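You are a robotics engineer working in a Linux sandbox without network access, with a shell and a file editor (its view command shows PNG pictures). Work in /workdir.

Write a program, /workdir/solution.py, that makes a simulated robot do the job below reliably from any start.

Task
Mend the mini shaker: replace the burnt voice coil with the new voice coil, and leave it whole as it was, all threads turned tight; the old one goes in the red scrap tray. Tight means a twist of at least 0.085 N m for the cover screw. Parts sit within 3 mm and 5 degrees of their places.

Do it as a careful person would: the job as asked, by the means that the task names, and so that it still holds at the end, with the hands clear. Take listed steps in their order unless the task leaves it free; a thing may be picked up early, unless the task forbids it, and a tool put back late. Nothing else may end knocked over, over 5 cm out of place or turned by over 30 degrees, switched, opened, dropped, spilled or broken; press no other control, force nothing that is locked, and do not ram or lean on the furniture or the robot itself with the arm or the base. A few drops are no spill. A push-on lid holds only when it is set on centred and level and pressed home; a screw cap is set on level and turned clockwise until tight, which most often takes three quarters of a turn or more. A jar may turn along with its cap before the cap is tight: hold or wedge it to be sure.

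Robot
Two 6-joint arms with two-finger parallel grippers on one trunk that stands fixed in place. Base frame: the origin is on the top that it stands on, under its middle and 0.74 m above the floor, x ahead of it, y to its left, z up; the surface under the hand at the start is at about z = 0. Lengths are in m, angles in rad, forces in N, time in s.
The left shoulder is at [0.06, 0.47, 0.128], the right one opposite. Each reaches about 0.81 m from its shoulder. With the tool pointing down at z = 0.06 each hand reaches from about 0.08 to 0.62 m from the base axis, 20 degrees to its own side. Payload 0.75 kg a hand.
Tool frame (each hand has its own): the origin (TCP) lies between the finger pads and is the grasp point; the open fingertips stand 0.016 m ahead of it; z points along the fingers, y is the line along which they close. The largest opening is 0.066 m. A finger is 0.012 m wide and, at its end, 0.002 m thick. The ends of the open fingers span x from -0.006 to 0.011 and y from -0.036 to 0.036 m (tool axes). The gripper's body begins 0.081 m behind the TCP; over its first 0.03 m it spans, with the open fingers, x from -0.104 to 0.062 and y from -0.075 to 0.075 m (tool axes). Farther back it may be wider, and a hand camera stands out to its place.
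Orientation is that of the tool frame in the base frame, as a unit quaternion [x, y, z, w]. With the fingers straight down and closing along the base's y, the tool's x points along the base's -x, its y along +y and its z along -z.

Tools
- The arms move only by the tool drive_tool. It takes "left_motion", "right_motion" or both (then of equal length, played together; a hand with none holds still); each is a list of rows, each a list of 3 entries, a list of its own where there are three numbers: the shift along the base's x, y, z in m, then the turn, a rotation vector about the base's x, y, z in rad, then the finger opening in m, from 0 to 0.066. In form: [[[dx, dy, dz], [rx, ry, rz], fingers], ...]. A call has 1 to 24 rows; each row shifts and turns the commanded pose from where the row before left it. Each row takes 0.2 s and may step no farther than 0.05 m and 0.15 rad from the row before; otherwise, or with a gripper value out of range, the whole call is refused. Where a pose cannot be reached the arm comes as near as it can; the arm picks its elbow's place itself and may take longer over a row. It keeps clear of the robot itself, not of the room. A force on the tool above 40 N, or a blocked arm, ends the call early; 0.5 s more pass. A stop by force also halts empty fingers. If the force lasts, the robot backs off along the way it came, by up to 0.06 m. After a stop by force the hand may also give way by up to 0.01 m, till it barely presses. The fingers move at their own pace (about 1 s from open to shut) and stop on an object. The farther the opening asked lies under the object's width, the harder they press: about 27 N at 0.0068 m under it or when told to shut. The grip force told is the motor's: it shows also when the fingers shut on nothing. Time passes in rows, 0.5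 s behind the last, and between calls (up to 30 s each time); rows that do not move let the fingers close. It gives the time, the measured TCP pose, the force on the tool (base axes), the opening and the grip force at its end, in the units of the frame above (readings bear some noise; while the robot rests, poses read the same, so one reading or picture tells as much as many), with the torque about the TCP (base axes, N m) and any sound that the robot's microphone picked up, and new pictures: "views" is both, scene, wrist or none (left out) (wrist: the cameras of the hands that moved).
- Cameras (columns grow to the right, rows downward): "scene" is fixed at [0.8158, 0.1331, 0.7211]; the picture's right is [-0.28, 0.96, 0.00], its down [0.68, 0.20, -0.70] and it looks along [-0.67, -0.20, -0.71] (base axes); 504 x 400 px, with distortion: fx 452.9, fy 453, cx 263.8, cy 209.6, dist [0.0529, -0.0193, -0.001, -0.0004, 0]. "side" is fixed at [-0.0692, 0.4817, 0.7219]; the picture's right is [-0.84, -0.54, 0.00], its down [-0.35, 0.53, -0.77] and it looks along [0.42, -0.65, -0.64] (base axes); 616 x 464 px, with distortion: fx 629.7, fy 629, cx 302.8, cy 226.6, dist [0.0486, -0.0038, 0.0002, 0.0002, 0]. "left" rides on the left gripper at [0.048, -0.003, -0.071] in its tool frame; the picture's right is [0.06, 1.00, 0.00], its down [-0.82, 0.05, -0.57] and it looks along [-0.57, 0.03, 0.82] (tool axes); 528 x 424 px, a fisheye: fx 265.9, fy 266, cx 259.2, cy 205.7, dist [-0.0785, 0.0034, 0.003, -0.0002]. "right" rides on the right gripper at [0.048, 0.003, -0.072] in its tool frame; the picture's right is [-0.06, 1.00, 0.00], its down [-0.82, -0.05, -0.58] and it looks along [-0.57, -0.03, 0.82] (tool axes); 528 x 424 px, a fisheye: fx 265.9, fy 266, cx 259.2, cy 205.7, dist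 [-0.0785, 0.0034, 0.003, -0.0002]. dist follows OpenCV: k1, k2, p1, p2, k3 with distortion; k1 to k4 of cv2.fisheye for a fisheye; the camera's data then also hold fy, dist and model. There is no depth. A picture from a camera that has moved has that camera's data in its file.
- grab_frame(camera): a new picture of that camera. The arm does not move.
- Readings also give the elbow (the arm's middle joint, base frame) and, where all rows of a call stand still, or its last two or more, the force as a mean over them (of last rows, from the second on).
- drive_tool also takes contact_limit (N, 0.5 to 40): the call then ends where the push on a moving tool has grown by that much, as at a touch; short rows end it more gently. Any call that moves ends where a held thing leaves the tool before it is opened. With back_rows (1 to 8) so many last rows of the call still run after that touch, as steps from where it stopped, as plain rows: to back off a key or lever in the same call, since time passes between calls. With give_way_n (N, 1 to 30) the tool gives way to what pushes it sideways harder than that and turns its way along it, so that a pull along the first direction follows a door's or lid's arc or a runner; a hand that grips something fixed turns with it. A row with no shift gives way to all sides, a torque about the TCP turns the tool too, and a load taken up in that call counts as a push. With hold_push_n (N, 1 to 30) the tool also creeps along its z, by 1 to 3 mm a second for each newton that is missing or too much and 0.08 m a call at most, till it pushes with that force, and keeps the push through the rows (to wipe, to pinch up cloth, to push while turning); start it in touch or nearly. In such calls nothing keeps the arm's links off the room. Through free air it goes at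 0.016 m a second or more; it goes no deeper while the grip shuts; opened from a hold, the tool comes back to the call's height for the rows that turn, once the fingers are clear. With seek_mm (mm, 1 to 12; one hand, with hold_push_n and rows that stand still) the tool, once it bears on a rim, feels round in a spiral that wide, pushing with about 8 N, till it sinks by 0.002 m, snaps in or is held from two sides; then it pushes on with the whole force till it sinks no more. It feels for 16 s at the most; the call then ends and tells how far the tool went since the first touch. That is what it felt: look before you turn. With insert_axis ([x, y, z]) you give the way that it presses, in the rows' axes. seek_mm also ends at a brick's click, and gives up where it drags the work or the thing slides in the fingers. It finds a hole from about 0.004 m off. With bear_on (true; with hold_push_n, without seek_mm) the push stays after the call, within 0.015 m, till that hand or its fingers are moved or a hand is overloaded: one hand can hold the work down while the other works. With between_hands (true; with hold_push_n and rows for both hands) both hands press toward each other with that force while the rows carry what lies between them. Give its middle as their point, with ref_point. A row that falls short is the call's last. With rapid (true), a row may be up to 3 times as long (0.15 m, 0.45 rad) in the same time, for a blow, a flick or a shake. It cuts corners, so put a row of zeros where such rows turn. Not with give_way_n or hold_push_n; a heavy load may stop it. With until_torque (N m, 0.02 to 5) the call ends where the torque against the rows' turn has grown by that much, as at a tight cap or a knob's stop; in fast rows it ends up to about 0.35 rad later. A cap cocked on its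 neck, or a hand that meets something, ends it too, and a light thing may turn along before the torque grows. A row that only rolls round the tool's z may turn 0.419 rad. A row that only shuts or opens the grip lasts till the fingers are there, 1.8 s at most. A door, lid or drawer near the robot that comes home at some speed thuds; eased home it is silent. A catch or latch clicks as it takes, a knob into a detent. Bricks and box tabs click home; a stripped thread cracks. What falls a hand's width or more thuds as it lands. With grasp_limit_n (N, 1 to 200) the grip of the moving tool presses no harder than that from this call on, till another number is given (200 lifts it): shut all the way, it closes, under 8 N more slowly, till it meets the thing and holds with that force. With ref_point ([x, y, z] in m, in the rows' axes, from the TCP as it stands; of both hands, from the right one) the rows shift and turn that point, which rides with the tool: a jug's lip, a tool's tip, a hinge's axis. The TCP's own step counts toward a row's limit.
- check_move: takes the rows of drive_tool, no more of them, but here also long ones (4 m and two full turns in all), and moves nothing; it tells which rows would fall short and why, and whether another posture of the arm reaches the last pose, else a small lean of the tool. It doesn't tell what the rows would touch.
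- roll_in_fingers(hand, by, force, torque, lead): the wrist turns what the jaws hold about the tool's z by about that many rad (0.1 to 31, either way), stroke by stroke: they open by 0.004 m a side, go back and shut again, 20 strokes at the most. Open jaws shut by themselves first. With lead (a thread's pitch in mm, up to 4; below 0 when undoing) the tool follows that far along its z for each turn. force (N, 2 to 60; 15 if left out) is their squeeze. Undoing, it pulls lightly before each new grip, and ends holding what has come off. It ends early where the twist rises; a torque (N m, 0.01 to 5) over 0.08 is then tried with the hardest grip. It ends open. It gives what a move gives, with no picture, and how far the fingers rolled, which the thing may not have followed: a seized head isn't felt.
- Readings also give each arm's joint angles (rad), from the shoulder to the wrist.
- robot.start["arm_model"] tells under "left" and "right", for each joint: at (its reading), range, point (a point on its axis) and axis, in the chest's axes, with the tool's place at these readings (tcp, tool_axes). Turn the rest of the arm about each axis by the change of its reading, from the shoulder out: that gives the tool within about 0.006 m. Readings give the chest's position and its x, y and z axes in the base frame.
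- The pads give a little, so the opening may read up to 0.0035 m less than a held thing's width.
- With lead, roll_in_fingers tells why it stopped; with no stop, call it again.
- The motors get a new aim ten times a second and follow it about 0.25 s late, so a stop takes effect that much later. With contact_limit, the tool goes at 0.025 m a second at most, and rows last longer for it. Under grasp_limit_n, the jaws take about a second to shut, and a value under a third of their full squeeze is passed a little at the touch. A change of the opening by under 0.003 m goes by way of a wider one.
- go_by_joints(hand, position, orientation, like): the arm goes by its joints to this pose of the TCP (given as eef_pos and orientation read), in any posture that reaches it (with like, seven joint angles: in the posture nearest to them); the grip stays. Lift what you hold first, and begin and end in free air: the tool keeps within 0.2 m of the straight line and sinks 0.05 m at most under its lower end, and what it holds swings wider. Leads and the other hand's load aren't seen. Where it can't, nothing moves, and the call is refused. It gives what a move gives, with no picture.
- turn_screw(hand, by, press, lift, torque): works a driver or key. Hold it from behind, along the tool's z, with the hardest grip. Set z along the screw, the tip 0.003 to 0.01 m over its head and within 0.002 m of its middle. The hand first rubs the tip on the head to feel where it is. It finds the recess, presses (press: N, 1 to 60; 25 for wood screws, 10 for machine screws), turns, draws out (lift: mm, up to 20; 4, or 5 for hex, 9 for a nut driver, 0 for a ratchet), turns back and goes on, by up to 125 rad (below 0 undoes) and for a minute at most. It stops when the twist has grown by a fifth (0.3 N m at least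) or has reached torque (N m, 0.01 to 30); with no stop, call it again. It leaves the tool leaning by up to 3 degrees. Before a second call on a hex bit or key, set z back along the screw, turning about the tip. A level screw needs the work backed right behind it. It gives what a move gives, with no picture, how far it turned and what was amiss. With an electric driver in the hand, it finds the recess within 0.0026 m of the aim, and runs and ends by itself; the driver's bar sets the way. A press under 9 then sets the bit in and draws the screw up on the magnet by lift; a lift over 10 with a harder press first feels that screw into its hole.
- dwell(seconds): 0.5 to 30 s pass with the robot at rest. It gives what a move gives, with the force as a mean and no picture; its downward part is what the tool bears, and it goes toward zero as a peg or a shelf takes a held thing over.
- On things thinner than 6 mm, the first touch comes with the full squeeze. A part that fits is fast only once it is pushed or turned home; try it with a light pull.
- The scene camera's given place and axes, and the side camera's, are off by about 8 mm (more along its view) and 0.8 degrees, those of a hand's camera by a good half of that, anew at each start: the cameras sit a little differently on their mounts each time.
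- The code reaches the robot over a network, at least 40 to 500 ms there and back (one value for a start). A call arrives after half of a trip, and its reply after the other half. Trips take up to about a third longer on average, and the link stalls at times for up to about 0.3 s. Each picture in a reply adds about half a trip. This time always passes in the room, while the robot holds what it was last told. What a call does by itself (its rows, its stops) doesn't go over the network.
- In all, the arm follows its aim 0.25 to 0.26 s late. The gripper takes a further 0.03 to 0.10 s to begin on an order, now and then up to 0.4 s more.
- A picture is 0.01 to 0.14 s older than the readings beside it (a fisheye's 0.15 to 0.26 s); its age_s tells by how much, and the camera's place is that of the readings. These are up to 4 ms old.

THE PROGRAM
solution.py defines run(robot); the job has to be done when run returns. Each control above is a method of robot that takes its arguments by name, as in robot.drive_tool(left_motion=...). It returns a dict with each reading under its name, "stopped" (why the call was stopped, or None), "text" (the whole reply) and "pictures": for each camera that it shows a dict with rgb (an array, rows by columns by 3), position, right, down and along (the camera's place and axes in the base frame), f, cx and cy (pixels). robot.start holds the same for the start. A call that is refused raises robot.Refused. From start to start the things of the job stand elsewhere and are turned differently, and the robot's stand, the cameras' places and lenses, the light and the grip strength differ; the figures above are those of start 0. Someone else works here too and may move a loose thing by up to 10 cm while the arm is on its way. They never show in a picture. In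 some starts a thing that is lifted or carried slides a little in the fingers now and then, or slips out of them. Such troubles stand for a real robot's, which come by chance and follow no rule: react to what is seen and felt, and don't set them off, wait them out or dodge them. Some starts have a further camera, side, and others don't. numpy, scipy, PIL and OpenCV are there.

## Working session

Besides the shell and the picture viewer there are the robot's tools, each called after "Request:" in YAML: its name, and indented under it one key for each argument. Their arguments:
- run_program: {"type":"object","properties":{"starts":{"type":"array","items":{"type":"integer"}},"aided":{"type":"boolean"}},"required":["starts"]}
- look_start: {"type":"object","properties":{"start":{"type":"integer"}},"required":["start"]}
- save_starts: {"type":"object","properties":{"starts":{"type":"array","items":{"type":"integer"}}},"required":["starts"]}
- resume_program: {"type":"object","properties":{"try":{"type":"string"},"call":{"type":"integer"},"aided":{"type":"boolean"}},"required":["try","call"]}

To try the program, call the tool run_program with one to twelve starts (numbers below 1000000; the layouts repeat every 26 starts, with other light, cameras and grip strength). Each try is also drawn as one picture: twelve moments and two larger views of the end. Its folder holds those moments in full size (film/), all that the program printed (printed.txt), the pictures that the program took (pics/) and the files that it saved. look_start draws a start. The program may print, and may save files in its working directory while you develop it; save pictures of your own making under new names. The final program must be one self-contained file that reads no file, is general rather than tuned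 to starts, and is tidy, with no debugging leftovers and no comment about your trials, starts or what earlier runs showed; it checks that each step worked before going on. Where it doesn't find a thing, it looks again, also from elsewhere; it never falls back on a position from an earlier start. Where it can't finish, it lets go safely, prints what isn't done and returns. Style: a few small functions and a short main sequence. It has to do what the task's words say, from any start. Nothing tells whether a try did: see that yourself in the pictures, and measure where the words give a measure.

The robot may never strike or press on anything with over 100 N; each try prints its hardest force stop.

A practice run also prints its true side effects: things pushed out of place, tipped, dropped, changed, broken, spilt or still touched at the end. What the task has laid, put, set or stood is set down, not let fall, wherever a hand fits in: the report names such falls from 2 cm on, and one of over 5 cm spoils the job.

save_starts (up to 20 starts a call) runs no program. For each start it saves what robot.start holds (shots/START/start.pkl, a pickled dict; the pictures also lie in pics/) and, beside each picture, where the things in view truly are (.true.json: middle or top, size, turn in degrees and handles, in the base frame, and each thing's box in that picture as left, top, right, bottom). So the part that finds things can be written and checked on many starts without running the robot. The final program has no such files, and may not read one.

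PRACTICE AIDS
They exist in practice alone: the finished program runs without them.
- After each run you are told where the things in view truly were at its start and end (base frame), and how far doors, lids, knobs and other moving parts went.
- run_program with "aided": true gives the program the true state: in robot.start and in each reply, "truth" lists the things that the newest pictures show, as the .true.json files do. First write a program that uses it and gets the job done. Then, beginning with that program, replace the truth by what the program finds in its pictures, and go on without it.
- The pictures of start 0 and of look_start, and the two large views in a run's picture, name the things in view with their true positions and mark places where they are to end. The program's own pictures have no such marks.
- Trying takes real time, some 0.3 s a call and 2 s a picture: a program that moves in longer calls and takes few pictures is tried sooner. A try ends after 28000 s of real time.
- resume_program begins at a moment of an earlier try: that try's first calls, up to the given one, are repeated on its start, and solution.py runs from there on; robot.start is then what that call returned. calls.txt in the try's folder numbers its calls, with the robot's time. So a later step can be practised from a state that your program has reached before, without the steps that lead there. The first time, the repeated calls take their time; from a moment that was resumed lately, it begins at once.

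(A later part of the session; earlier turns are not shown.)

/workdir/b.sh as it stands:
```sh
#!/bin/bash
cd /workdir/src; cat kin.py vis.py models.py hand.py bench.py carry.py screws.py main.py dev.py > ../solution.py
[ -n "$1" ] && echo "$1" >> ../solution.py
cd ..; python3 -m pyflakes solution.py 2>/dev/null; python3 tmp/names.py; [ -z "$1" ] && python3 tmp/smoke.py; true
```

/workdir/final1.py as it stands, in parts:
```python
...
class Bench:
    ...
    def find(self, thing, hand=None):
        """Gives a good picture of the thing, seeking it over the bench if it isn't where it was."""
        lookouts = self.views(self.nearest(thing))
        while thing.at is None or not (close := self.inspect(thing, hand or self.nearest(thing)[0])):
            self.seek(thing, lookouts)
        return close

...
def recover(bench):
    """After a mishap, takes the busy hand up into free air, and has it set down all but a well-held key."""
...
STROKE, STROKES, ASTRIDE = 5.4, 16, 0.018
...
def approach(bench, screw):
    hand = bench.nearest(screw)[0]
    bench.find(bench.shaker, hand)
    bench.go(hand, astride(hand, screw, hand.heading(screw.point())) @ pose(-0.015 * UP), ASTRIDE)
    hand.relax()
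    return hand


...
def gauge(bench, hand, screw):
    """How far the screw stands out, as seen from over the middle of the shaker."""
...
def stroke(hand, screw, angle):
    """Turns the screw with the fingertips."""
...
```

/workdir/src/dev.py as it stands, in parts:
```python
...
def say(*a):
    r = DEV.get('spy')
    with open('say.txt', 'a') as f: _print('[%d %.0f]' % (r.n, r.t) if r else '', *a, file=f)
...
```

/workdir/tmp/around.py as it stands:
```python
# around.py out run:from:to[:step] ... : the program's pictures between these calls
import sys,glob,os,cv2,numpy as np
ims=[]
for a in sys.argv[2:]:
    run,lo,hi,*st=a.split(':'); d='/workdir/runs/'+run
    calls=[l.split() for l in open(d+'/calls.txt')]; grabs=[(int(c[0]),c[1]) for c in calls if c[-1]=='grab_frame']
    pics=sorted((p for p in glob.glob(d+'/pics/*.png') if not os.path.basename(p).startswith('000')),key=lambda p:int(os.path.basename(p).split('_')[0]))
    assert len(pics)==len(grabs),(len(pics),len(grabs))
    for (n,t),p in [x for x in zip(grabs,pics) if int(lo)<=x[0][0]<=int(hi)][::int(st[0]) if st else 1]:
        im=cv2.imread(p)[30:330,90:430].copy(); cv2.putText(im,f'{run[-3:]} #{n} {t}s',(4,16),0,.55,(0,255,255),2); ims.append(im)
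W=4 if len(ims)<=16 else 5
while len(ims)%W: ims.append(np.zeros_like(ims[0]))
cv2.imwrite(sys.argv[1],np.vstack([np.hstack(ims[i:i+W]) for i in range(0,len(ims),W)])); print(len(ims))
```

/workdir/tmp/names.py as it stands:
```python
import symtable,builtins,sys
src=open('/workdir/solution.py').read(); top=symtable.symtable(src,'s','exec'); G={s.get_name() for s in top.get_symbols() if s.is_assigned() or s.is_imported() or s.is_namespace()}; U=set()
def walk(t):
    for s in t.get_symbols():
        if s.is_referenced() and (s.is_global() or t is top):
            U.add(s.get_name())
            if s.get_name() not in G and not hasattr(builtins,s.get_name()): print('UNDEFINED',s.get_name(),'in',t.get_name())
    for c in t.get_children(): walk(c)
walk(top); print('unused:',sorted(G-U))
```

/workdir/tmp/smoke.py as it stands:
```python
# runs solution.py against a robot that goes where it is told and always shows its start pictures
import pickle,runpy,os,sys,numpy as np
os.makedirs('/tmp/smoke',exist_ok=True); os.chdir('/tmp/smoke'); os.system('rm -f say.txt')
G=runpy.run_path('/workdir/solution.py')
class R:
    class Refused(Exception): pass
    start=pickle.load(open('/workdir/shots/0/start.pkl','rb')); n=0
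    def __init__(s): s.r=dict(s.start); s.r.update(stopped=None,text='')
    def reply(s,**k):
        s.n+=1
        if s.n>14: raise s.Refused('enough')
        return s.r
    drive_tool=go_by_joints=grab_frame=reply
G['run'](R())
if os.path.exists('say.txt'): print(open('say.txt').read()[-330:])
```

View /workdir/tmp/a1.png

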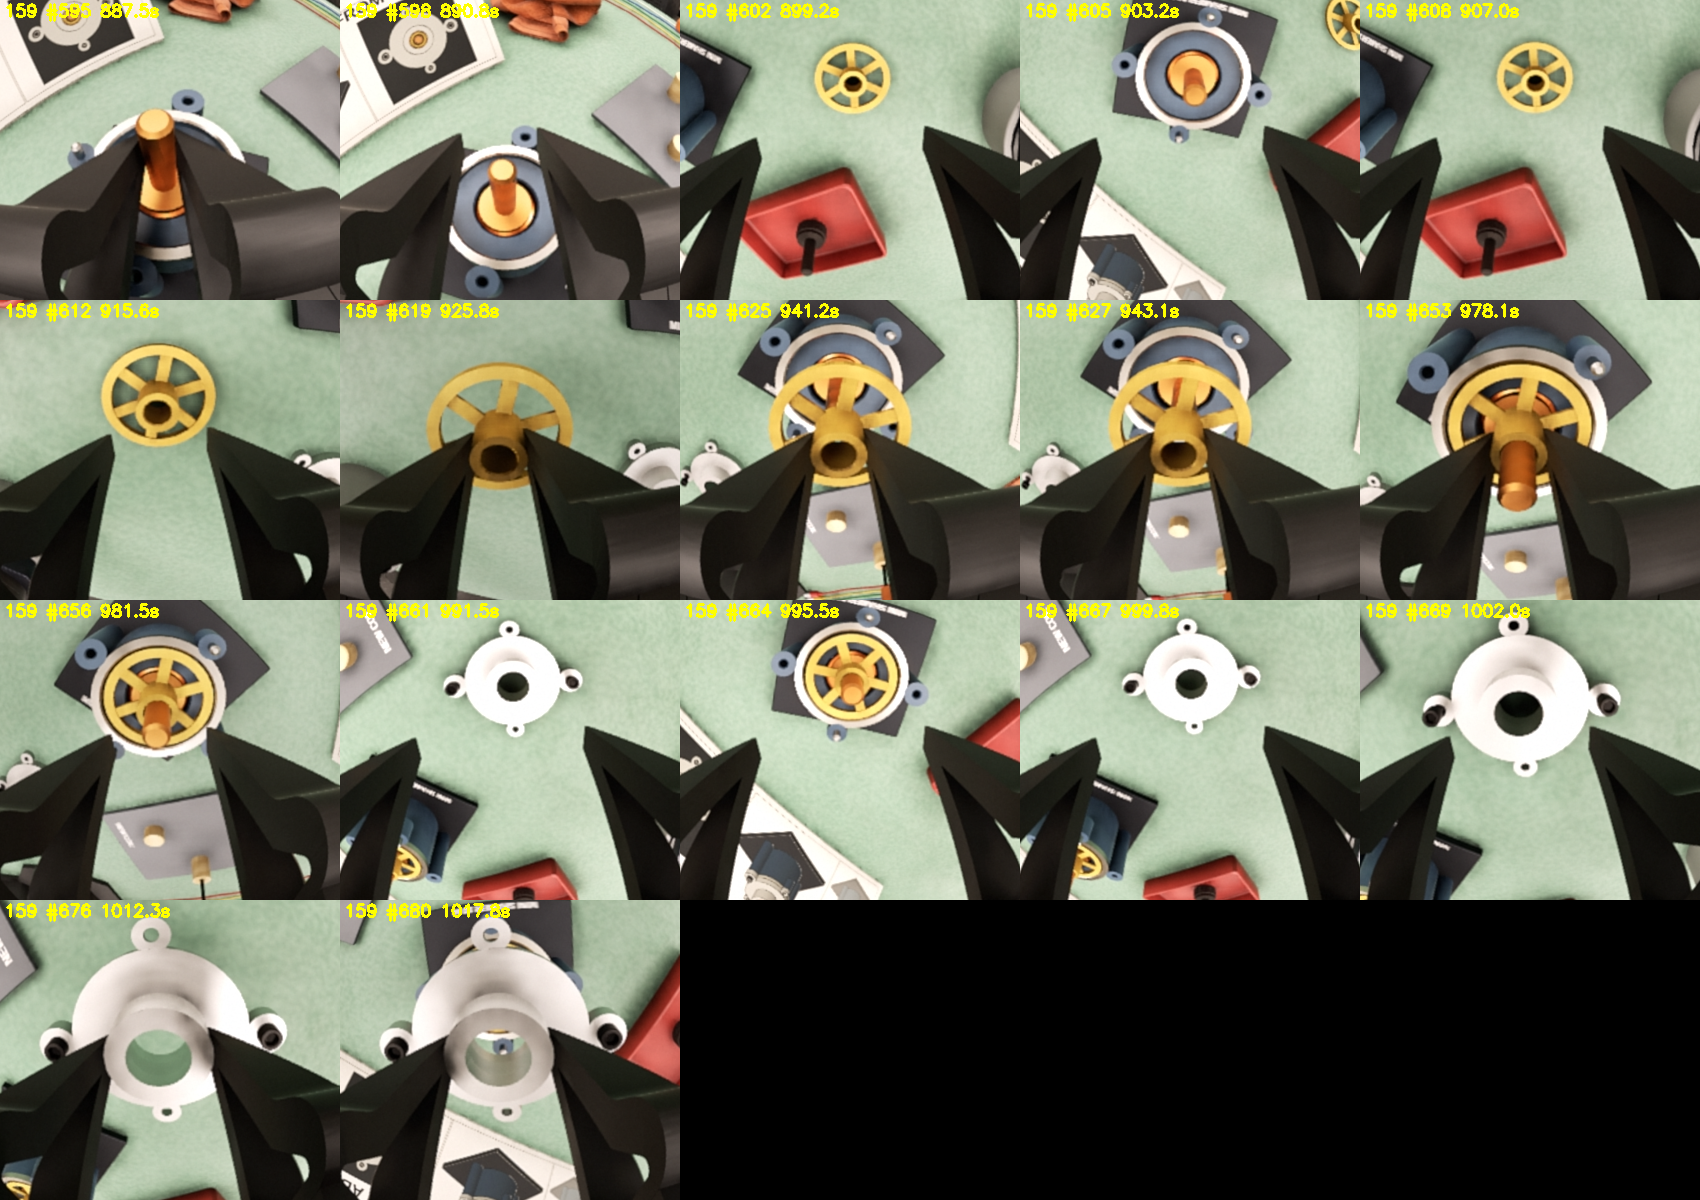

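View /workdir/tmp/a2.png

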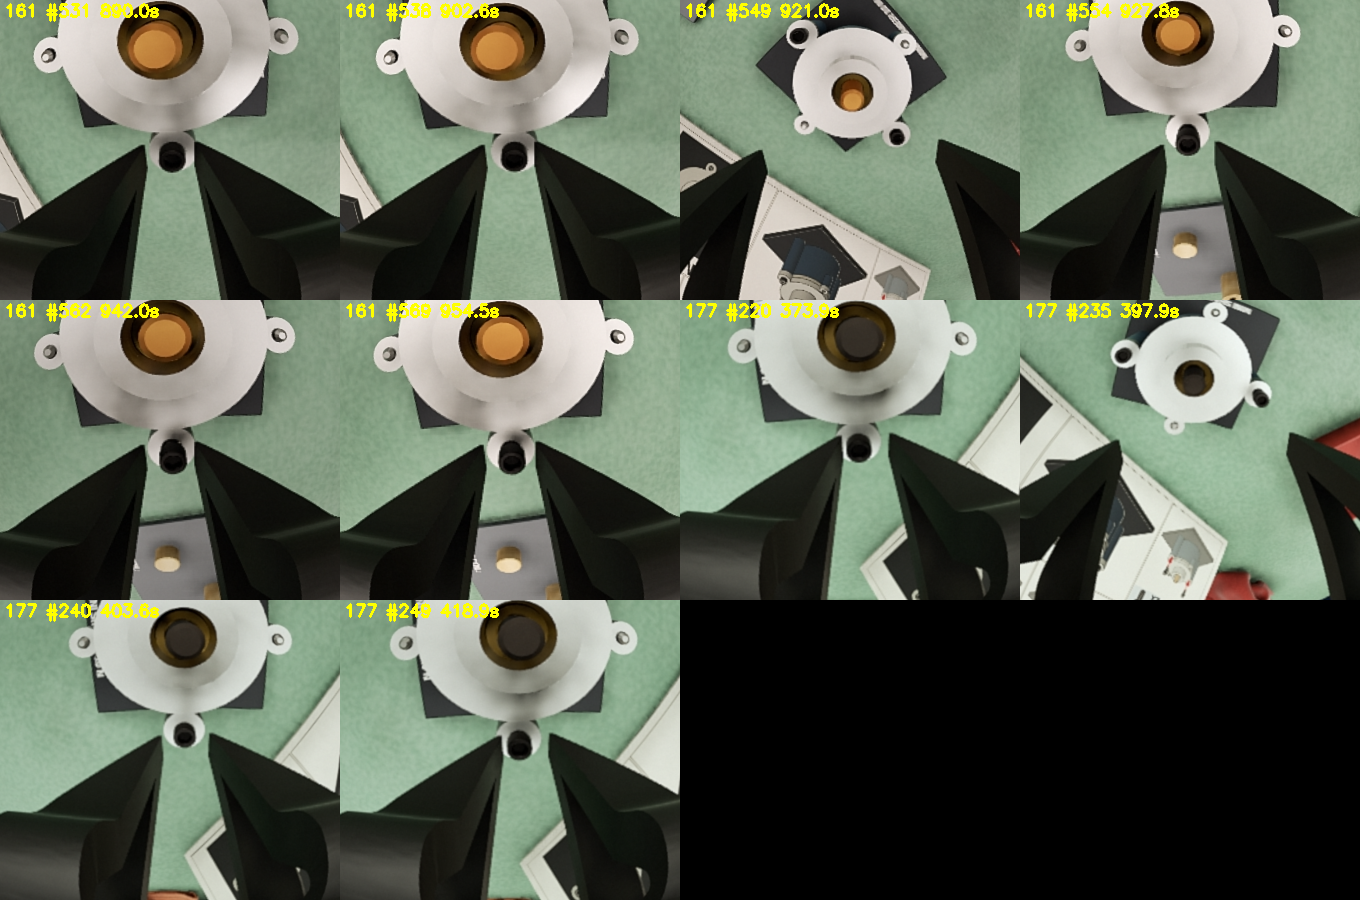

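```bash
cd /workdir; python3 tmp/around.py tmp/a1.png 055_start161:490:515 055_start177:172:196 055_start165:205:240 055_start168:640:680 055_start180:845:866
```

```text
25
```

View /workdir/tmp/a1.png

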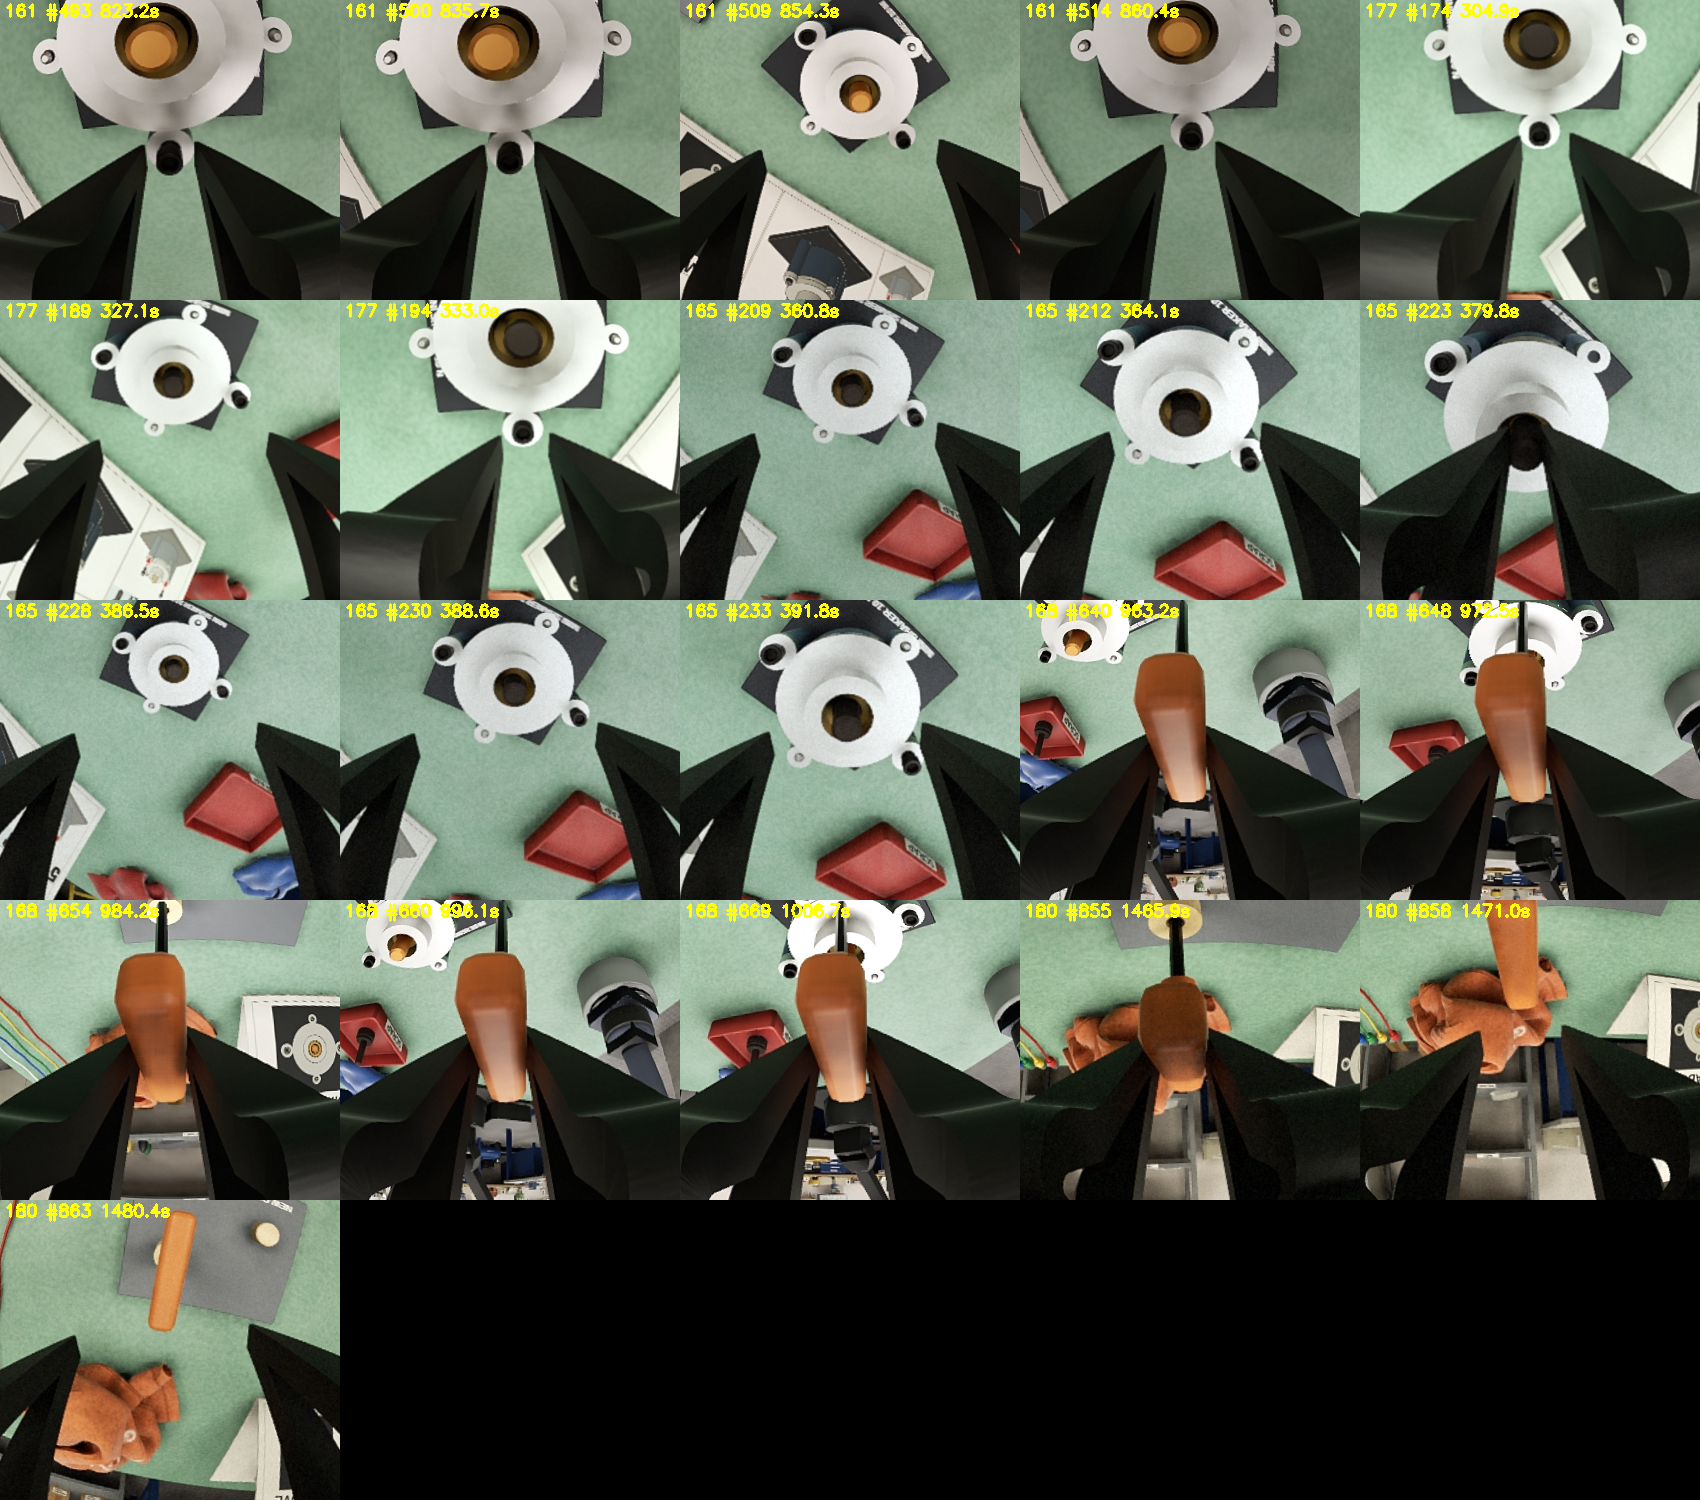

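View /workdir/runs/055_start181/film.png

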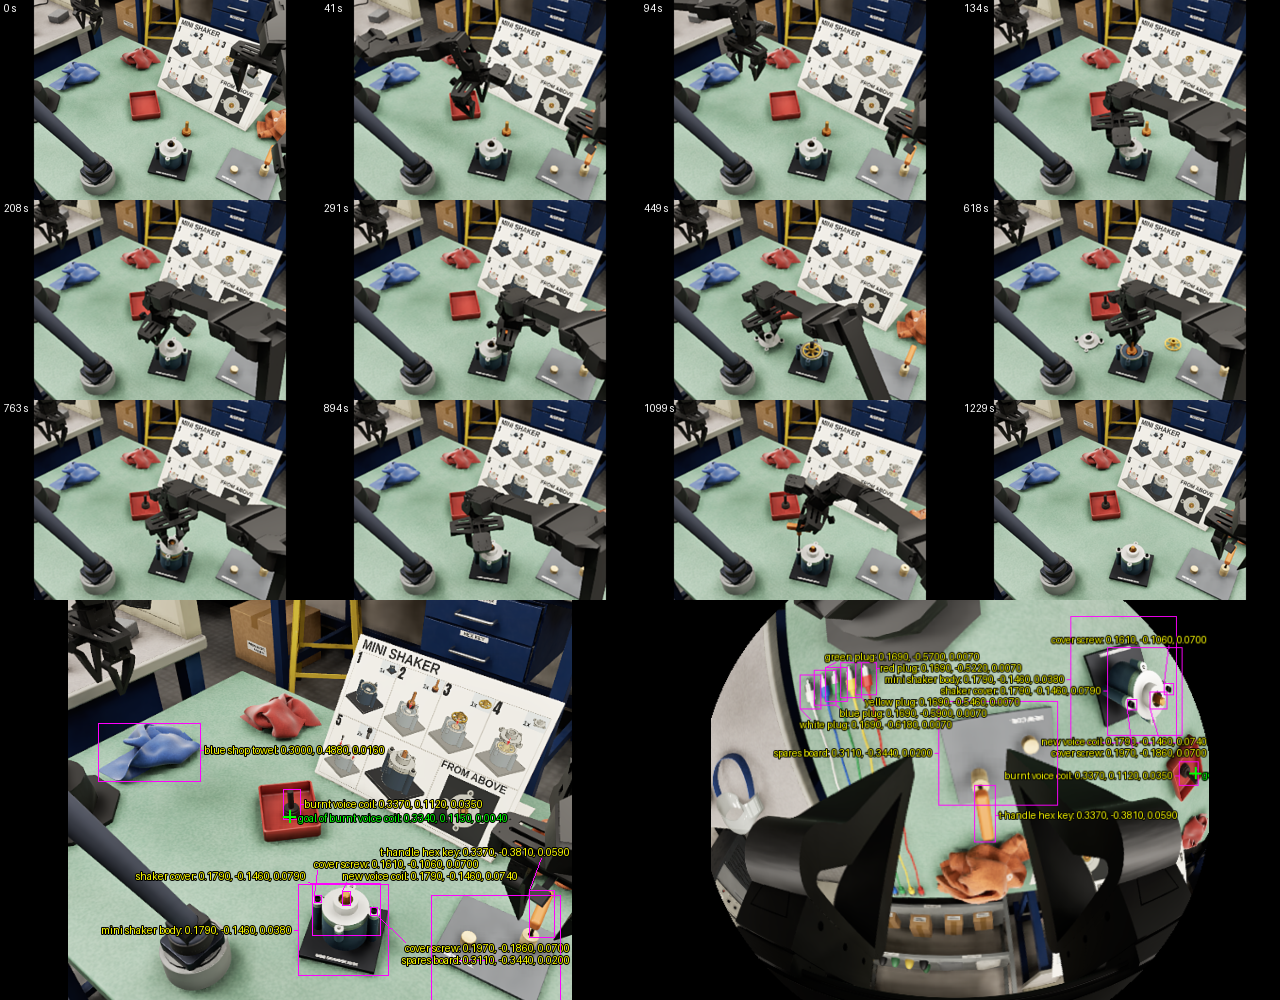

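```bash
cd /workdir; cat > tmp/chk.txt <<'EOF'
_wd = withdraw
def withdraw(bench):
    if not DEV.get('checked'):
        DEV['checked'] = 1; bench.find(bench.shaker); say('CHECK begins')
        for screw in bench.screws:
            try:
                hand = approach(bench, screw); gauge(bench, hand, screw); stroke(hand, screw, STROKE); say('CHECK stroke whole')
            except Trouble as t: say('CHECK stroke', t)
            recover(bench)
        bench.find(bench.shaker); say('CHECK ends')
    _wd(bench)
EOF
./b.sh "$(cat tmp/chk.txt)"; python3 tmp/smoke.py | tail -3 | cut -c1-200
```

```text
unused: ['DOWEL_Y', 'by_start', 'drop_key', 'last', 'omit', 'resume', 'truth']
screw, undoing the second screw, taking the cover off, taking the flexure ring out, scrapping the burnt coil, fitting the new coil, fitting the flexure ring, fitting the cover, running the first screw
[30 0] END cpu 4
```

Request:
run_program:
  starts: [159,161,167,168,171,177,180,181]
  aided: true

```text
start 159: the program ran to its end; ended at 1832 s after 1201 calls; force stops 0; side effects: none; picture: runs/056_start159/film.png
truly, at the start (base frame, m): mini shaker body middle [0.316, -0.108, 0.038], turned -53.0 degrees; new voice coil middle [0.318, -0.187, 0.016], turned 8.0 degrees; flexure ring middle [0.316, -0.108, 0.072], turned -53.0 degrees; shaker cover middle [0.316, -0.108, 0.079], turned -53.0 degrees; cover screw middle [0.289, -0.073, 0.07], turned -53.0 degrees; cover screw middle [0.343, -0.143, 0.07], turned -53.0 degrees; burnt voice coil middle [0.316, -0.108, 0.074], turned -53.0 degrees; red scrap tray top [0.242, 0.074, 0.004], turned -173.0 degrees; t-handle hex key middle [0.318, -0.366, 0.059], turned 5.0 degrees; red scrap tray middle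 [0.242, 0.074, 0.015], turned -173.0 degrees; spares board middle [0.295, -0.328, 0.02], turned -85.0 degrees; orange t-shirt middle [0.571, -0.377, 0.03], its own corners (two of the hem, then the upper outer ends) [[0.539, -0.388, 0.009], [0.564, -0.395, 0.001], [0.629, -0.463, 0.001], [0.544, -0.277, 0.002]], the middle of its top edge [0.614, -0.36, 0.002], 22% lying open; shaker leaflet middle [0.571, -0.011, 0.133], turned -90.0 degrees; red lead middle [0.412, -0.521, 0.003]; yellow lead middle [0.412, -0.544, 0.003]; green lead middle [0.412, -0.568, 0.003]
truly, at the end (base frame, m): mini shaker body middle [0.311, -0.114, 0.038], turned -54.0 degrees; new voice coil middle [0.311, -0.114, 0.074], turned -125.0 degrees; shaker cover middle [0.312, -0.113, 0.079], turned -54.0 degrees; cover screw middle [0.286, -0.078, 0.07], turned 110.0 degrees; cover screw middle [0.337, -0.149, 0.07], turned -143.0 degrees; burnt voice coil middle [0.242, 0.079, 0.035], turned -36.0 degrees; red scrap tray top [0.242, 0.074, 0.004], turned -173.0 degrees; t-handle hex key middle [0.313, -0.367, 0.059], turned -175.0 degrees; blue shop towel middle [0.3, 0.488, 0.016], its own corners [[0.311, 0.526, 0.001], [0.379, 0.483, 0.019], [0.353, 0.503, 0.019], [0.179, 0.534, 0.001]], 29% lying open; spares board middle [0.292, -0.328, 0.02], turned -86.0 degrees; red plug middle [0.169, -0.522, 0.007], turned 90.0 degrees; yellow plug middle [0.169, -0.546, 0.007], turned 90.0 degrees; green plug middle [0.169, -0.57, 0.007], turned 90.0 degrees; blue plug middle [0.169, -0.59, 0.007], turned -90.0 degrees; white plug middle [0.169, -0.618, 0.007], turned 90.0 degrees; red lead middle [0.412, -0.521, 0.003]
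The shaker is mended.

start 161: the program ran to its end; ended at 1296 s after 756 calls; force stops 0; side effects: none; picture: runs/056_start161/film.png
truly, at the start (base frame, m): mini shaker body middle [0.359, -0.158, 0.038], turned -99.0 degrees; new voice coil middle [0.361, -0.045, 0.031], turned -100.0 degrees; flexure ring middle [0.359, -0.158, 0.072], turned -99.0 degrees; shaker cover middle [0.359, -0.158, 0.079], turned -99.0 degrees; cover screw middle [0.366, -0.114, 0.07], turned -99.0 degrees; cover screw middle [0.352, -0.201, 0.07], turned -99.0 degrees; burnt voice coil middle [0.359, -0.158, 0.074], turned -99.0 degrees; red scrap tray top [0.379, 0.267, 0.004], turned -76.0 degrees; t-handle hex key middle [0.359, -0.428, 0.059], turned -1.0 degrees; spares board middle [0.34, -0.388, 0.02], turned -91.0 degrees; shaker leaflet middle [0.595, -0.076, 0.133], turned -88.0 degrees; red scrap tray middle [0.379, 0.267, 0.015], turned -76.0 degrees; orange t-shirt middle [0.621, -0.427, 0.03], its own corners (two of the hem, then the upper outer ends) [[0.589, -0.438, 0.009], [0.614, -0.445, 0.001], [0.679, -0.513, 0.001], [0.594, -0.327, 0.002]], the middle of its top edge [0.664, -0.41, 0.002], 22% lying open; red plug middle [0.219, -0.572, 0.007], turned 90.0 degrees; red lead middle [0.462, -0.571, 0.003]; red shop towel middle [0.62, 0.306, 0.023], its own corners [[0.692, 0.294, 0.011], [0.677, 0.224, 0.001], [0.648, 0.249, 0.02], [0.576, 0.405, 0.001]], 21% lying open
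truly, at the end (base frame, m): mini shaker body middle [0.356, -0.16, 0.038], turned -99.0 degrees; new voice coil middle [0.355, -0.16, 0.074], turned -110.0 degrees; shaker cover middle [0.356, -0.16, 0.079], turned -99.0 degrees; cover screw middle [0.362, -0.116, 0.07], turned 16.0 degrees; cover screw middle [0.349, -0.203, 0.07], turned 78.0 degrees; burnt voice coil middle [0.38, 0.268, 0.035], turned -28.0 degrees; red scrap tray top [0.379, 0.267, 0.004], turned -76.0 degrees; t-handle hex key middle [0.36, -0.429, 0.059], turned -1.0 degrees; spares board middle [0.34, -0.388, 0.02], turned -91.0 degrees; blue shop towel middle [0.35, 0.438, 0.016], its own corners [[0.361, 0.476, 0.001], [0.429, 0.432, 0.019], [0.403, 0.453, 0.019], [0.229, 0.484, 0.001]], 29% lying open; red plug middle [0.219, -0.572, 0.007], turned 90.0 degrees; yellow plug middle [0.219, -0.596, 0.007], turned 90.0 degrees; green plug middle [0.219, -0.62, 0.007], turned 90.0 degrees; red scrap tray middle [0.379, 0.267, 0.015], turned -76.0 degrees; blue plug middle [0.219, -0.64, 0.007], turned -90.0 degrees; white plug middle [0.219, -0.668, 0.007], turned 90.0 degrees
The shaker is mended.

start 167: the program ran to its end; ended at 1265 s after 863 calls; force stops 0; side effects: none; picture: runs/056_start167/film.png
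truly, at the start (base frame, m): mini shaker body middle [0.318, 0.073, 0.038], turned -94.0 degrees; new voice coil middle [0.385, -0.199, 0.039], turned 164.0 degrees; flexure ring middle [0.318, 0.073, 0.072], turned -94.0 degrees; shaker cover middle [0.318, 0.073, 0.079], turned -94.0 degrees; cover screw middle [0.321, 0.117, 0.07], turned -94.0 degrees; cover screw middle [0.316, 0.029, 0.07], turned -94.0 degrees; burnt voice coil middle [0.318, 0.073, 0.074], turned -94.0 degrees; red scrap tray top [0.3, 0.374, 0.004], turned -97.0 degrees; red lead middle [0.412, -0.47, 0.003]; yellow lead middle [0.412, -0.494, 0.003]; green lead middle [0.412, -0.518, 0.003]; blue lead middle [0.412, -0.542, 0.003]; white lead middle [0.412, -0.566, 0.003]; t-handle hex key middle [0.305, -0.265, 0.059], turned -38.0 degrees; orange t-shirt middle [0.571, -0.327, 0.03], its own corners (two of the hem, then the upper outer ends) [[0.539, -0.338, 0.009], [0.565, -0.345, 0.001], [0.629, -0.413, 0.001], [0.544, -0.227, 0.002]], the middle of its top edge [0.615, -0.31, 0.002], 22% lying open; red plug middle [0.169, -0.472, 0.007], turned 90.0 degrees
truly, at the end (base frame, m): mini shaker body middle [0.311, 0.086, 0.038], turned -88.0 degrees; new voice coil middle [0.31, 0.086, 0.074], turned 149.0 degrees; flexure ring middle [0.311, 0.086, 0.072], turned -88.0 degrees; shaker cover middle [0.31, 0.086, 0.079], turned -88.0 degrees; cover screw middle [0.309, 0.13, 0.07], turned 47.0 degrees; cover screw middle [0.312, 0.042, 0.07], turned 102.0 degrees; burnt voice coil middle [0.302, 0.372, 0.035], turned -60.0 degrees; red scrap tray top [0.3, 0.374, 0.004], turned -97.0 degrees; t-handle hex key middle [0.305, -0.264, 0.059], turned -38.0 degrees; red plug middle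 [0.169, -0.472, 0.007], turned 90.0 degrees; yellow plug middle [0.169, -0.496, 0.007], turned 90.0 degrees; red scrap tray middle [0.3, 0.374, 0.015], turned -97.0 degrees; green plug middle [0.169, -0.52, 0.007], turned 90.0 degrees; blue plug middle [0.169, -0.54, 0.007], turned -90.0 degrees; white plug middle [0.169, -0.568, 0.007], turned 90.0 degrees; blue shop towel middle [0.3, 0.538, 0.016], its own corners [[0.311, 0.576, 0.001], [0.379, 0.533, 0.019], [0.353, 0.554, 0.019], [0.178, 0.584, 0.001]], 29% lying open
The shaker is mended.

start 168: the program ran to its end; ended at 1277 s after 858 calls; force stops 0; side effects: none; picture: runs/056_start168/film.png
truly, at the start (base frame, m): mini shaker body middle [0.248, -0.021, 0.038], turned -132.0 degrees; new voice coil middle [0.318, -0.291, 0.039], turned 15.0 degrees; flexure ring middle [0.248, -0.021, 0.072], turned -132.0 degrees; shaker cover middle [0.248, -0.021, 0.079], turned -132.0 degrees; cover screw middle [0.277, 0.011, 0.07], turned -132.0 degrees; cover screw middle [0.218, -0.054, 0.07], turned -132.0 degrees; burnt voice coil middle [0.248, -0.021, 0.074], turned -132.0 degrees; red scrap tray top [0.294, 0.246, 0.004], turned -63.0 degrees; red scrap tray middle [0.294, 0.246, 0.015], turned -63.0 degrees; t-handle hex key middle [0.332, -0.347, 0.059], turned -6.0 degrees; shaker leaflet middle [0.571, -0.078, 0.133], turned -92.0 degrees; spares board middle [0.317, -0.305, 0.02], turned -96.0 degrees; blue shop towel middle [0.3, 0.438, 0.016], its own corners [[0.311, 0.476, 0.001], [0.379, 0.433, 0.019], [0.353, 0.453, 0.019], [0.179, 0.484, 0.001]], 29% lying open; red shop towel middle [0.57, 0.306, 0.023], its own corners [[0.642, 0.294, 0.011], [0.627,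 0.224, 0.001], [0.598, 0.249, 0.02], [0.526, 0.405, 0.001]], 21% lying open; orange t-shirt middle [0.571, -0.427, 0.03], its own corners (two of the hem, then the upper outer ends) [[0.539, -0.438, 0.009], [0.564, -0.445, 0.001], [0.629, -0.513, 0.001], [0.544, -0.327, 0.002]], the middle of its top edge [0.614, -0.41, 0.002], 22% lying open
truly, at the end (base frame, m): mini shaker body middle [0.247, -0.01, 0.038], turned -122.0 degrees; new voice coil middle [0.247, -0.009, 0.074], turned 7.0 degrees; flexure ring middle [0.247, -0.01, 0.072], turned -123.0 degrees; shaker cover middle [0.247, -0.009, 0.079], turned -122.0 degrees; cover screw middle [0.27, 0.027, 0.07], turned 16.0 degrees; cover screw middle [0.223, -0.047, 0.07], turned 71.0 degrees; burnt voice coil middle [0.296, 0.244, 0.035], turned -102.0 degrees; red scrap tray top [0.294, 0.246, 0.004], turned -63.0 degrees; t-handle hex key middle [0.331, -0.348, 0.059], turned -6.0 degrees; blue shop towel middle [0.3, 0.438, 0.016], its own corners [[0.311, 0.476, 0.001], [0.379, 0.433, 0.019], [0.353, 0.453, 0.019], [0.179, 0.484, 0.001]], 29% lying open; spares board middle [0.316, -0.306, 0.02], turned -97.0 degrees; red plug middle [0.169, -0.572, 0.007], turned 90.0 degrees; red scrap tray middle [0.294, 0.246, 0.015], turned -63.0 degrees; yellow plug middle [0.169, -0.596, 0.007], turned 90.0 degrees; green plug middle [0.169, -0.62, 0.007], turned 90.0 degrees; blue plug middle [0.169, -0.64, 0.007], turned -90.0 degrees
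The shaker is mended.

start 171: the program ran to its end; ended at 1251 s after 800 calls; force stops 0; side effects: none; picture: runs/056_start171/film.png
truly, at the start (base frame, m): mini shaker body middle [0.37, -0.158, 0.038], turned -120.0 degrees; new voice coil middle [0.412, -0.323, 0.039], turned -119.0 degrees; flexure ring middle [0.37, -0.158, 0.072], turned -120.0 degrees; shaker cover middle [0.37, -0.158, 0.079], turned -120.0 degrees; cover screw middle [0.392, -0.119, 0.07], turned -120.0 degrees; cover screw middle [0.348, -0.196, 0.07], turned -120.0 degrees; burnt voice coil middle [0.37, -0.158, 0.074], turned -120.0 degrees; red scrap tray top [0.388, 0.056, 0.004], turned -50.0 degrees; t-handle hex key middle [0.425, -0.414, 0.059], turned 37.0 degrees; spares board middle [0.385, -0.394, 0.02], turned -53.0 degrees; red scrap tray middle [0.388, 0.056, 0.015], turned -50.0 degrees; shaker leaflet middle [0.605, 0.004, 0.133], turned -93.0 degrees; orange t-shirt middle [0.621, -0.427, 0.03], its own corners (two of the hem, then the upper outer ends) [[0.589, -0.438, 0.009], [0.614, -0.445, 0.001], [0.679, -0.513, 0.001], [0.594, -0.327, 0.002]], the middle of its top edge [0.664, -0.41, 0.002], 22% lying open; red plug middle [0.219, -0.572, 0.007], turned 90.0 degrees; red lead middle [0.462, -0.571, 0.003]; yellow plug middle [0.219, -0.596, 0.007], turned 90.0 degrees
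truly, at the end (base frame, m): mini shaker body middle [0.367, -0.161, 0.038], turned -120.0 degrees; new voice coil middle [0.367, -0.161, 0.074], turned -87.0 degrees; flexure ring middle [0.367, -0.161, 0.072], turned -120.0 degrees; shaker cover middle [0.367, -0.16, 0.079], turned -120.0 degrees; cover screw middle [0.39, -0.123, 0.07], turned 46.0 degrees; cover screw middle [0.345, -0.199, 0.07], turned -25.0 degrees; burnt voice coil middle [0.392, 0.059, 0.035], turned -107.0 degrees; red scrap tray top [0.388, 0.056, 0.004], turned -50.0 degrees; t-handle hex key middle [0.425, -0.414, 0.059], turned 36.0 degrees; blue shop towel middle [0.35, 0.438, 0.016], its own corners [[0.361, 0.476, 0.001], [0.429, 0.432, 0.019], [0.403, 0.453, 0.019], [0.229, 0.484, 0.001]], 29% lying open; red plug middle [0.219, -0.572, 0.007], turned 90.0 degrees; spares board middle [0.387, -0.394, 0.02], turned -53.0 degrees; yellow plug middle [0.219, -0.596, 0.007], turned 90.0 degrees; green plug middle [0.219, -0.62, 0.007], turned 90.0 degrees; blue plug middle [0.219, -0.64, 0.007], turned -90.0 degrees; white plug middle [0.219, -0.668, 0.007], turned 90.0 degrees
The shaker is mended.

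start 177: the program ran to its end; ended at 1486 s after 937 calls; force stops 0; side effects: none; picture: runs/056_start177/film.png
truly, at the start (base frame, m): mini shaker body middle [0.41, -0.047, 0.038], turned -62.0 degrees; new voice coil middle [0.291, -0.385, 0.039], turned 82.0 degrees; flexure ring middle [0.41, -0.047, 0.072], turned -62.0 degrees; shaker cover middle [0.41, -0.047, 0.079], turned -62.0 degrees; cover screw middle [0.389, -0.008, 0.07], turned -62.0 degrees; cover screw middle [0.43, -0.086, 0.07], turned -62.0 degrees; burnt voice coil middle [0.41, -0.047, 0.074], turned -62.0 degrees; red scrap tray top [0.341, 0.181, 0.004], turned -102.0 degrees; red scrap tray middle [0.341, 0.181, 0.015], turned -102.0 degrees; t-handle hex key middle [0.35, -0.443, 0.059], turned -7.0 degrees; spares board middle [0.335, -0.401, 0.02], turned -97.0 degrees; shaker leaflet middle [0.626, -0.038, 0.133], turned -92.0 degrees; blue shop towel middle [0.35, 0.438, 0.016], its own corners [[0.361, 0.476, 0.001], [0.429, 0.432, 0.019], [0.403, 0.453, 0.019], [0.229, 0.484, 0.001]], 29% lying open; red shop towel middle [0.62, 0.306, 0.023], its own corners [[0.692, 0.294, 0.011], [0.677, 0.224, 0.001], [0.648, 0.249, 0.02], [0.576, 0.405, 0.001]], 21% lying open
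truly, at the end (base frame, m): mini shaker body middle [0.403, -0.046, 0.038], turned -60.0 degrees; new voice coil middle [0.403, -0.046, 0.074], turned -118.0 degrees; flexure ring middle [0.403, -0.046, 0.072], turned -59.0 degrees; shaker cover middle [0.403, -0.046, 0.079], turned -60.0 degrees; cover screw middle [0.381, -0.008, 0.07], turned 38.0 degrees; cover screw middle [0.425, -0.085, 0.07], turned 92.0 degrees; burnt voice coil middle [0.345, 0.18, 0.035], turned -54.0 degrees; red scrap tray top [0.342, 0.181, 0.004], turned -102.0 degrees; t-handle hex key middle [0.348, -0.443, 0.059], turned -7.0 degrees; spares board middle [0.332, -0.401, 0.02], turned -98.0 degrees; blue shop towel middle [0.35, 0.438, 0.016], its own corners [[0.361, 0.476, 0.001], [0.429, 0.432, 0.019], [0.403, 0.453, 0.019], [0.229, 0.484, 0.001]], 29% lying open; red plug middle [0.219, -0.572, 0.007], turned 90.0 degrees; yellow plug middle [0.219, -0.596, 0.007], turned 90.0 degrees; green plug middle [0.219, -0.62, 0.007], turned 90.0 degrees; blue plug middle [0.219, -0.64, 0.007], turned -90.0 degrees; red scrap tray middle [0.342, 0.181, 0.015], turned -102.0 degrees
The shaker is mended.

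start 180: the program ran to its end; ended at 1450 s after 831 calls; force stops 0; side effects: none; picture: runs/056_start180/film.png
truly, at the start (base frame, m): mini shaker body middle [0.301, 0.054, 0.038], turned -76.0 degrees; new voice coil middle [0.195, -0.165, 0.031], turned 99.0 degrees; flexure ring middle [0.301, 0.054, 0.072], turned -76.0 degrees; shaker cover middle [0.301, 0.054, 0.079], turned -76.0 degrees; cover screw middle [0.29, 0.096, 0.07], turned -76.0 degrees; cover screw middle [0.312, 0.011, 0.07], turned -76.0 degrees; burnt voice coil middle [0.301, 0.054, 0.074], turned -76.0 degrees; red scrap tray top [0.314, 0.234, 0.004], turned -115.0 degrees; red scrap tray middle [0.314, 0.234, 0.015], turned -115.0 degrees; shaker leaflet middle [0.55, 0.036, 0.133], turned -83.0 degrees; blue shop towel middle [0.3, 0.488, 0.016], its own corners [[0.311, 0.526, 0.001], [0.379, 0.483, 0.019], [0.353, 0.503, 0.019], [0.179, 0.534, 0.001]], 29% lying open; t-handle hex key middle [0.352, -0.346, 0.059], turned 8.0 degrees; spares board middle [0.326, -0.309, 0.02], turned -82.0 degrees; red shop towel middle [0.57, 0.356, 0.023], its own corners [[0.642, 0.344, 0.011], [0.627, 0.274, 0.001], [0.598, 0.299, 0.02], [0.526, 0.455, 0.001]], 21% lying open
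truly, at the end (base frame, m): mini shaker body middle [0.304, 0.052, 0.038], turned -78.0 degrees; new voice coil middle [0.304, 0.052, 0.074], turned 90.0 degrees; flexure ring middle [0.303, 0.052, 0.072], turned -79.0 degrees; shaker cover middle [0.304, 0.052, 0.079], turned -78.0 degrees; cover screw middle [0.295, 0.095, 0.07], turned 59.0 degrees; cover screw middle [0.313, 0.009, 0.07], turned 72.0 degrees; burnt voice coil middle [0.315, 0.233, 0.035], turned -58.0 degrees; red scrap tray top [0.314, 0.234, 0.004], turned -115.0 degrees; t-handle hex key middle [0.355, -0.346, 0.059], turned 8.0 degrees; blue shop towel middle [0.3, 0.488, 0.016], its own corners [[0.311, 0.526, 0.001], [0.379, 0.483, 0.019], [0.353, 0.503, 0.019], [0.179, 0.534, 0.001]], 29% lying open; red plug middle [0.169, -0.522, 0.007], turned 90.0 degrees; spares board middle [0.327, -0.309, 0.02], turned -82.0 degrees; yellow plug middle [0.169, -0.546, 0.007], turned 90.0 degrees; green plug middle [0.169, -0.57, 0.007], turned 90.0 degrees; blue plug middle [0.169, -0.59, 0.007], turned -90.0 degrees; red scrap tray middle [0.314, 0.234, 0.015], turned -115.0 degrees
The shaker is mended.

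start 181: the program ran to its end; ended at 1880 s after 1137 calls; force stops 0; side effects: none; picture: runs/056_start181/film.png
truly, at the start (base frame, m): mini shaker body middle [0.192, -0.129, 0.038], turned -66.0 degrees; new voice coil middle [0.326, -0.095, 0.031], turned -146.0 degrees; flexure ring middle [0.192, -0.129, 0.072], turned -66.0 degrees; shaker cover middle [0.192, -0.129, 0.079], turned -66.0 degrees; cover screw middle [0.174, -0.088, 0.07], turned -66.0 degrees; cover screw middle [0.209, -0.169, 0.07], turned -66.0 degrees; burnt voice coil middle [0.192, -0.129, 0.074], turned -66.0 degrees; red scrap tray top [0.334, 0.115, 0.004], turned -131.0 degrees; blue shop towel middle [0.3, 0.488, 0.016], its own corners [[0.311, 0.526, 0.001], [0.379, 0.483, 0.019], [0.353, 0.504, 0.019], [0.178, 0.534, 0.001]], 29% lying open; t-handle hex key middle [0.336, -0.381, 0.059], turned 7.0 degrees; red shop towel middle [0.57, 0.356, 0.023], its own corners [[0.642, 0.344, 0.011], [0.627, 0.274, 0.001], [0.598, 0.299, 0.02], [0.526, 0.456, 0.001]], 21% lying open; spares board middle [0.311, -0.344, 0.02], turned -83.0 degrees; red plug middle [0.169, -0.522, 0.007], turned 90.0 degrees; red scrap tray middle [0.334, 0.115, 0.015], turned -131.0 degrees; red lead middle [0.412, -0.52, 0.003]; yellow plug middle [0.169, -0.546, 0.007], turned 90.0 degrees
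truly, at the end (base frame, m): mini shaker body middle [0.185, -0.133, 0.038], turned -72.0 degrees; new voice coil middle [0.185, -0.132, 0.074], turned -132.0 degrees; flexure ring middle [0.185, -0.132, 0.072], turned -72.0 degrees; shaker cover middle [0.185, -0.133, 0.079], turned -72.0 degrees; cover screw middle [0.172, -0.091, 0.07], turned 44.0 degrees; cover screw middle [0.199, -0.175, 0.07], turned 86.0 degrees; burnt voice coil middle [0.337, 0.113, 0.035], turned -39.0 degrees; red scrap tray top [0.334, 0.115, 0.004], turned -131.0 degrees; t-handle hex key middle [0.336, -0.38, 0.059], turned 7.0 degrees; red plug middle [0.169, -0.522, 0.007], turned 90.0 degrees; blue shop towel middle [0.3, 0.488, 0.016], its own corners [[0.311, 0.526, 0.001], [0.379, 0.483, 0.019], [0.353, 0.504, 0.019], [0.178, 0.534, 0.001]], 29% lying open; spares board middle [0.312, -0.343, 0.02], turned -82.0 degrees; yellow plug middle [0.169, -0.546, 0.007], turned 90.0 degrees; green plug middle [0.169, -0.57, 0.007], turned 90.0 degrees; blue plug middle [0.169, -0.59, 0.007], turned -90.0 degrees; white plug middle [0.169, -0.618, 0.007], turned 90.0 degrees
The shaker is mended.
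```

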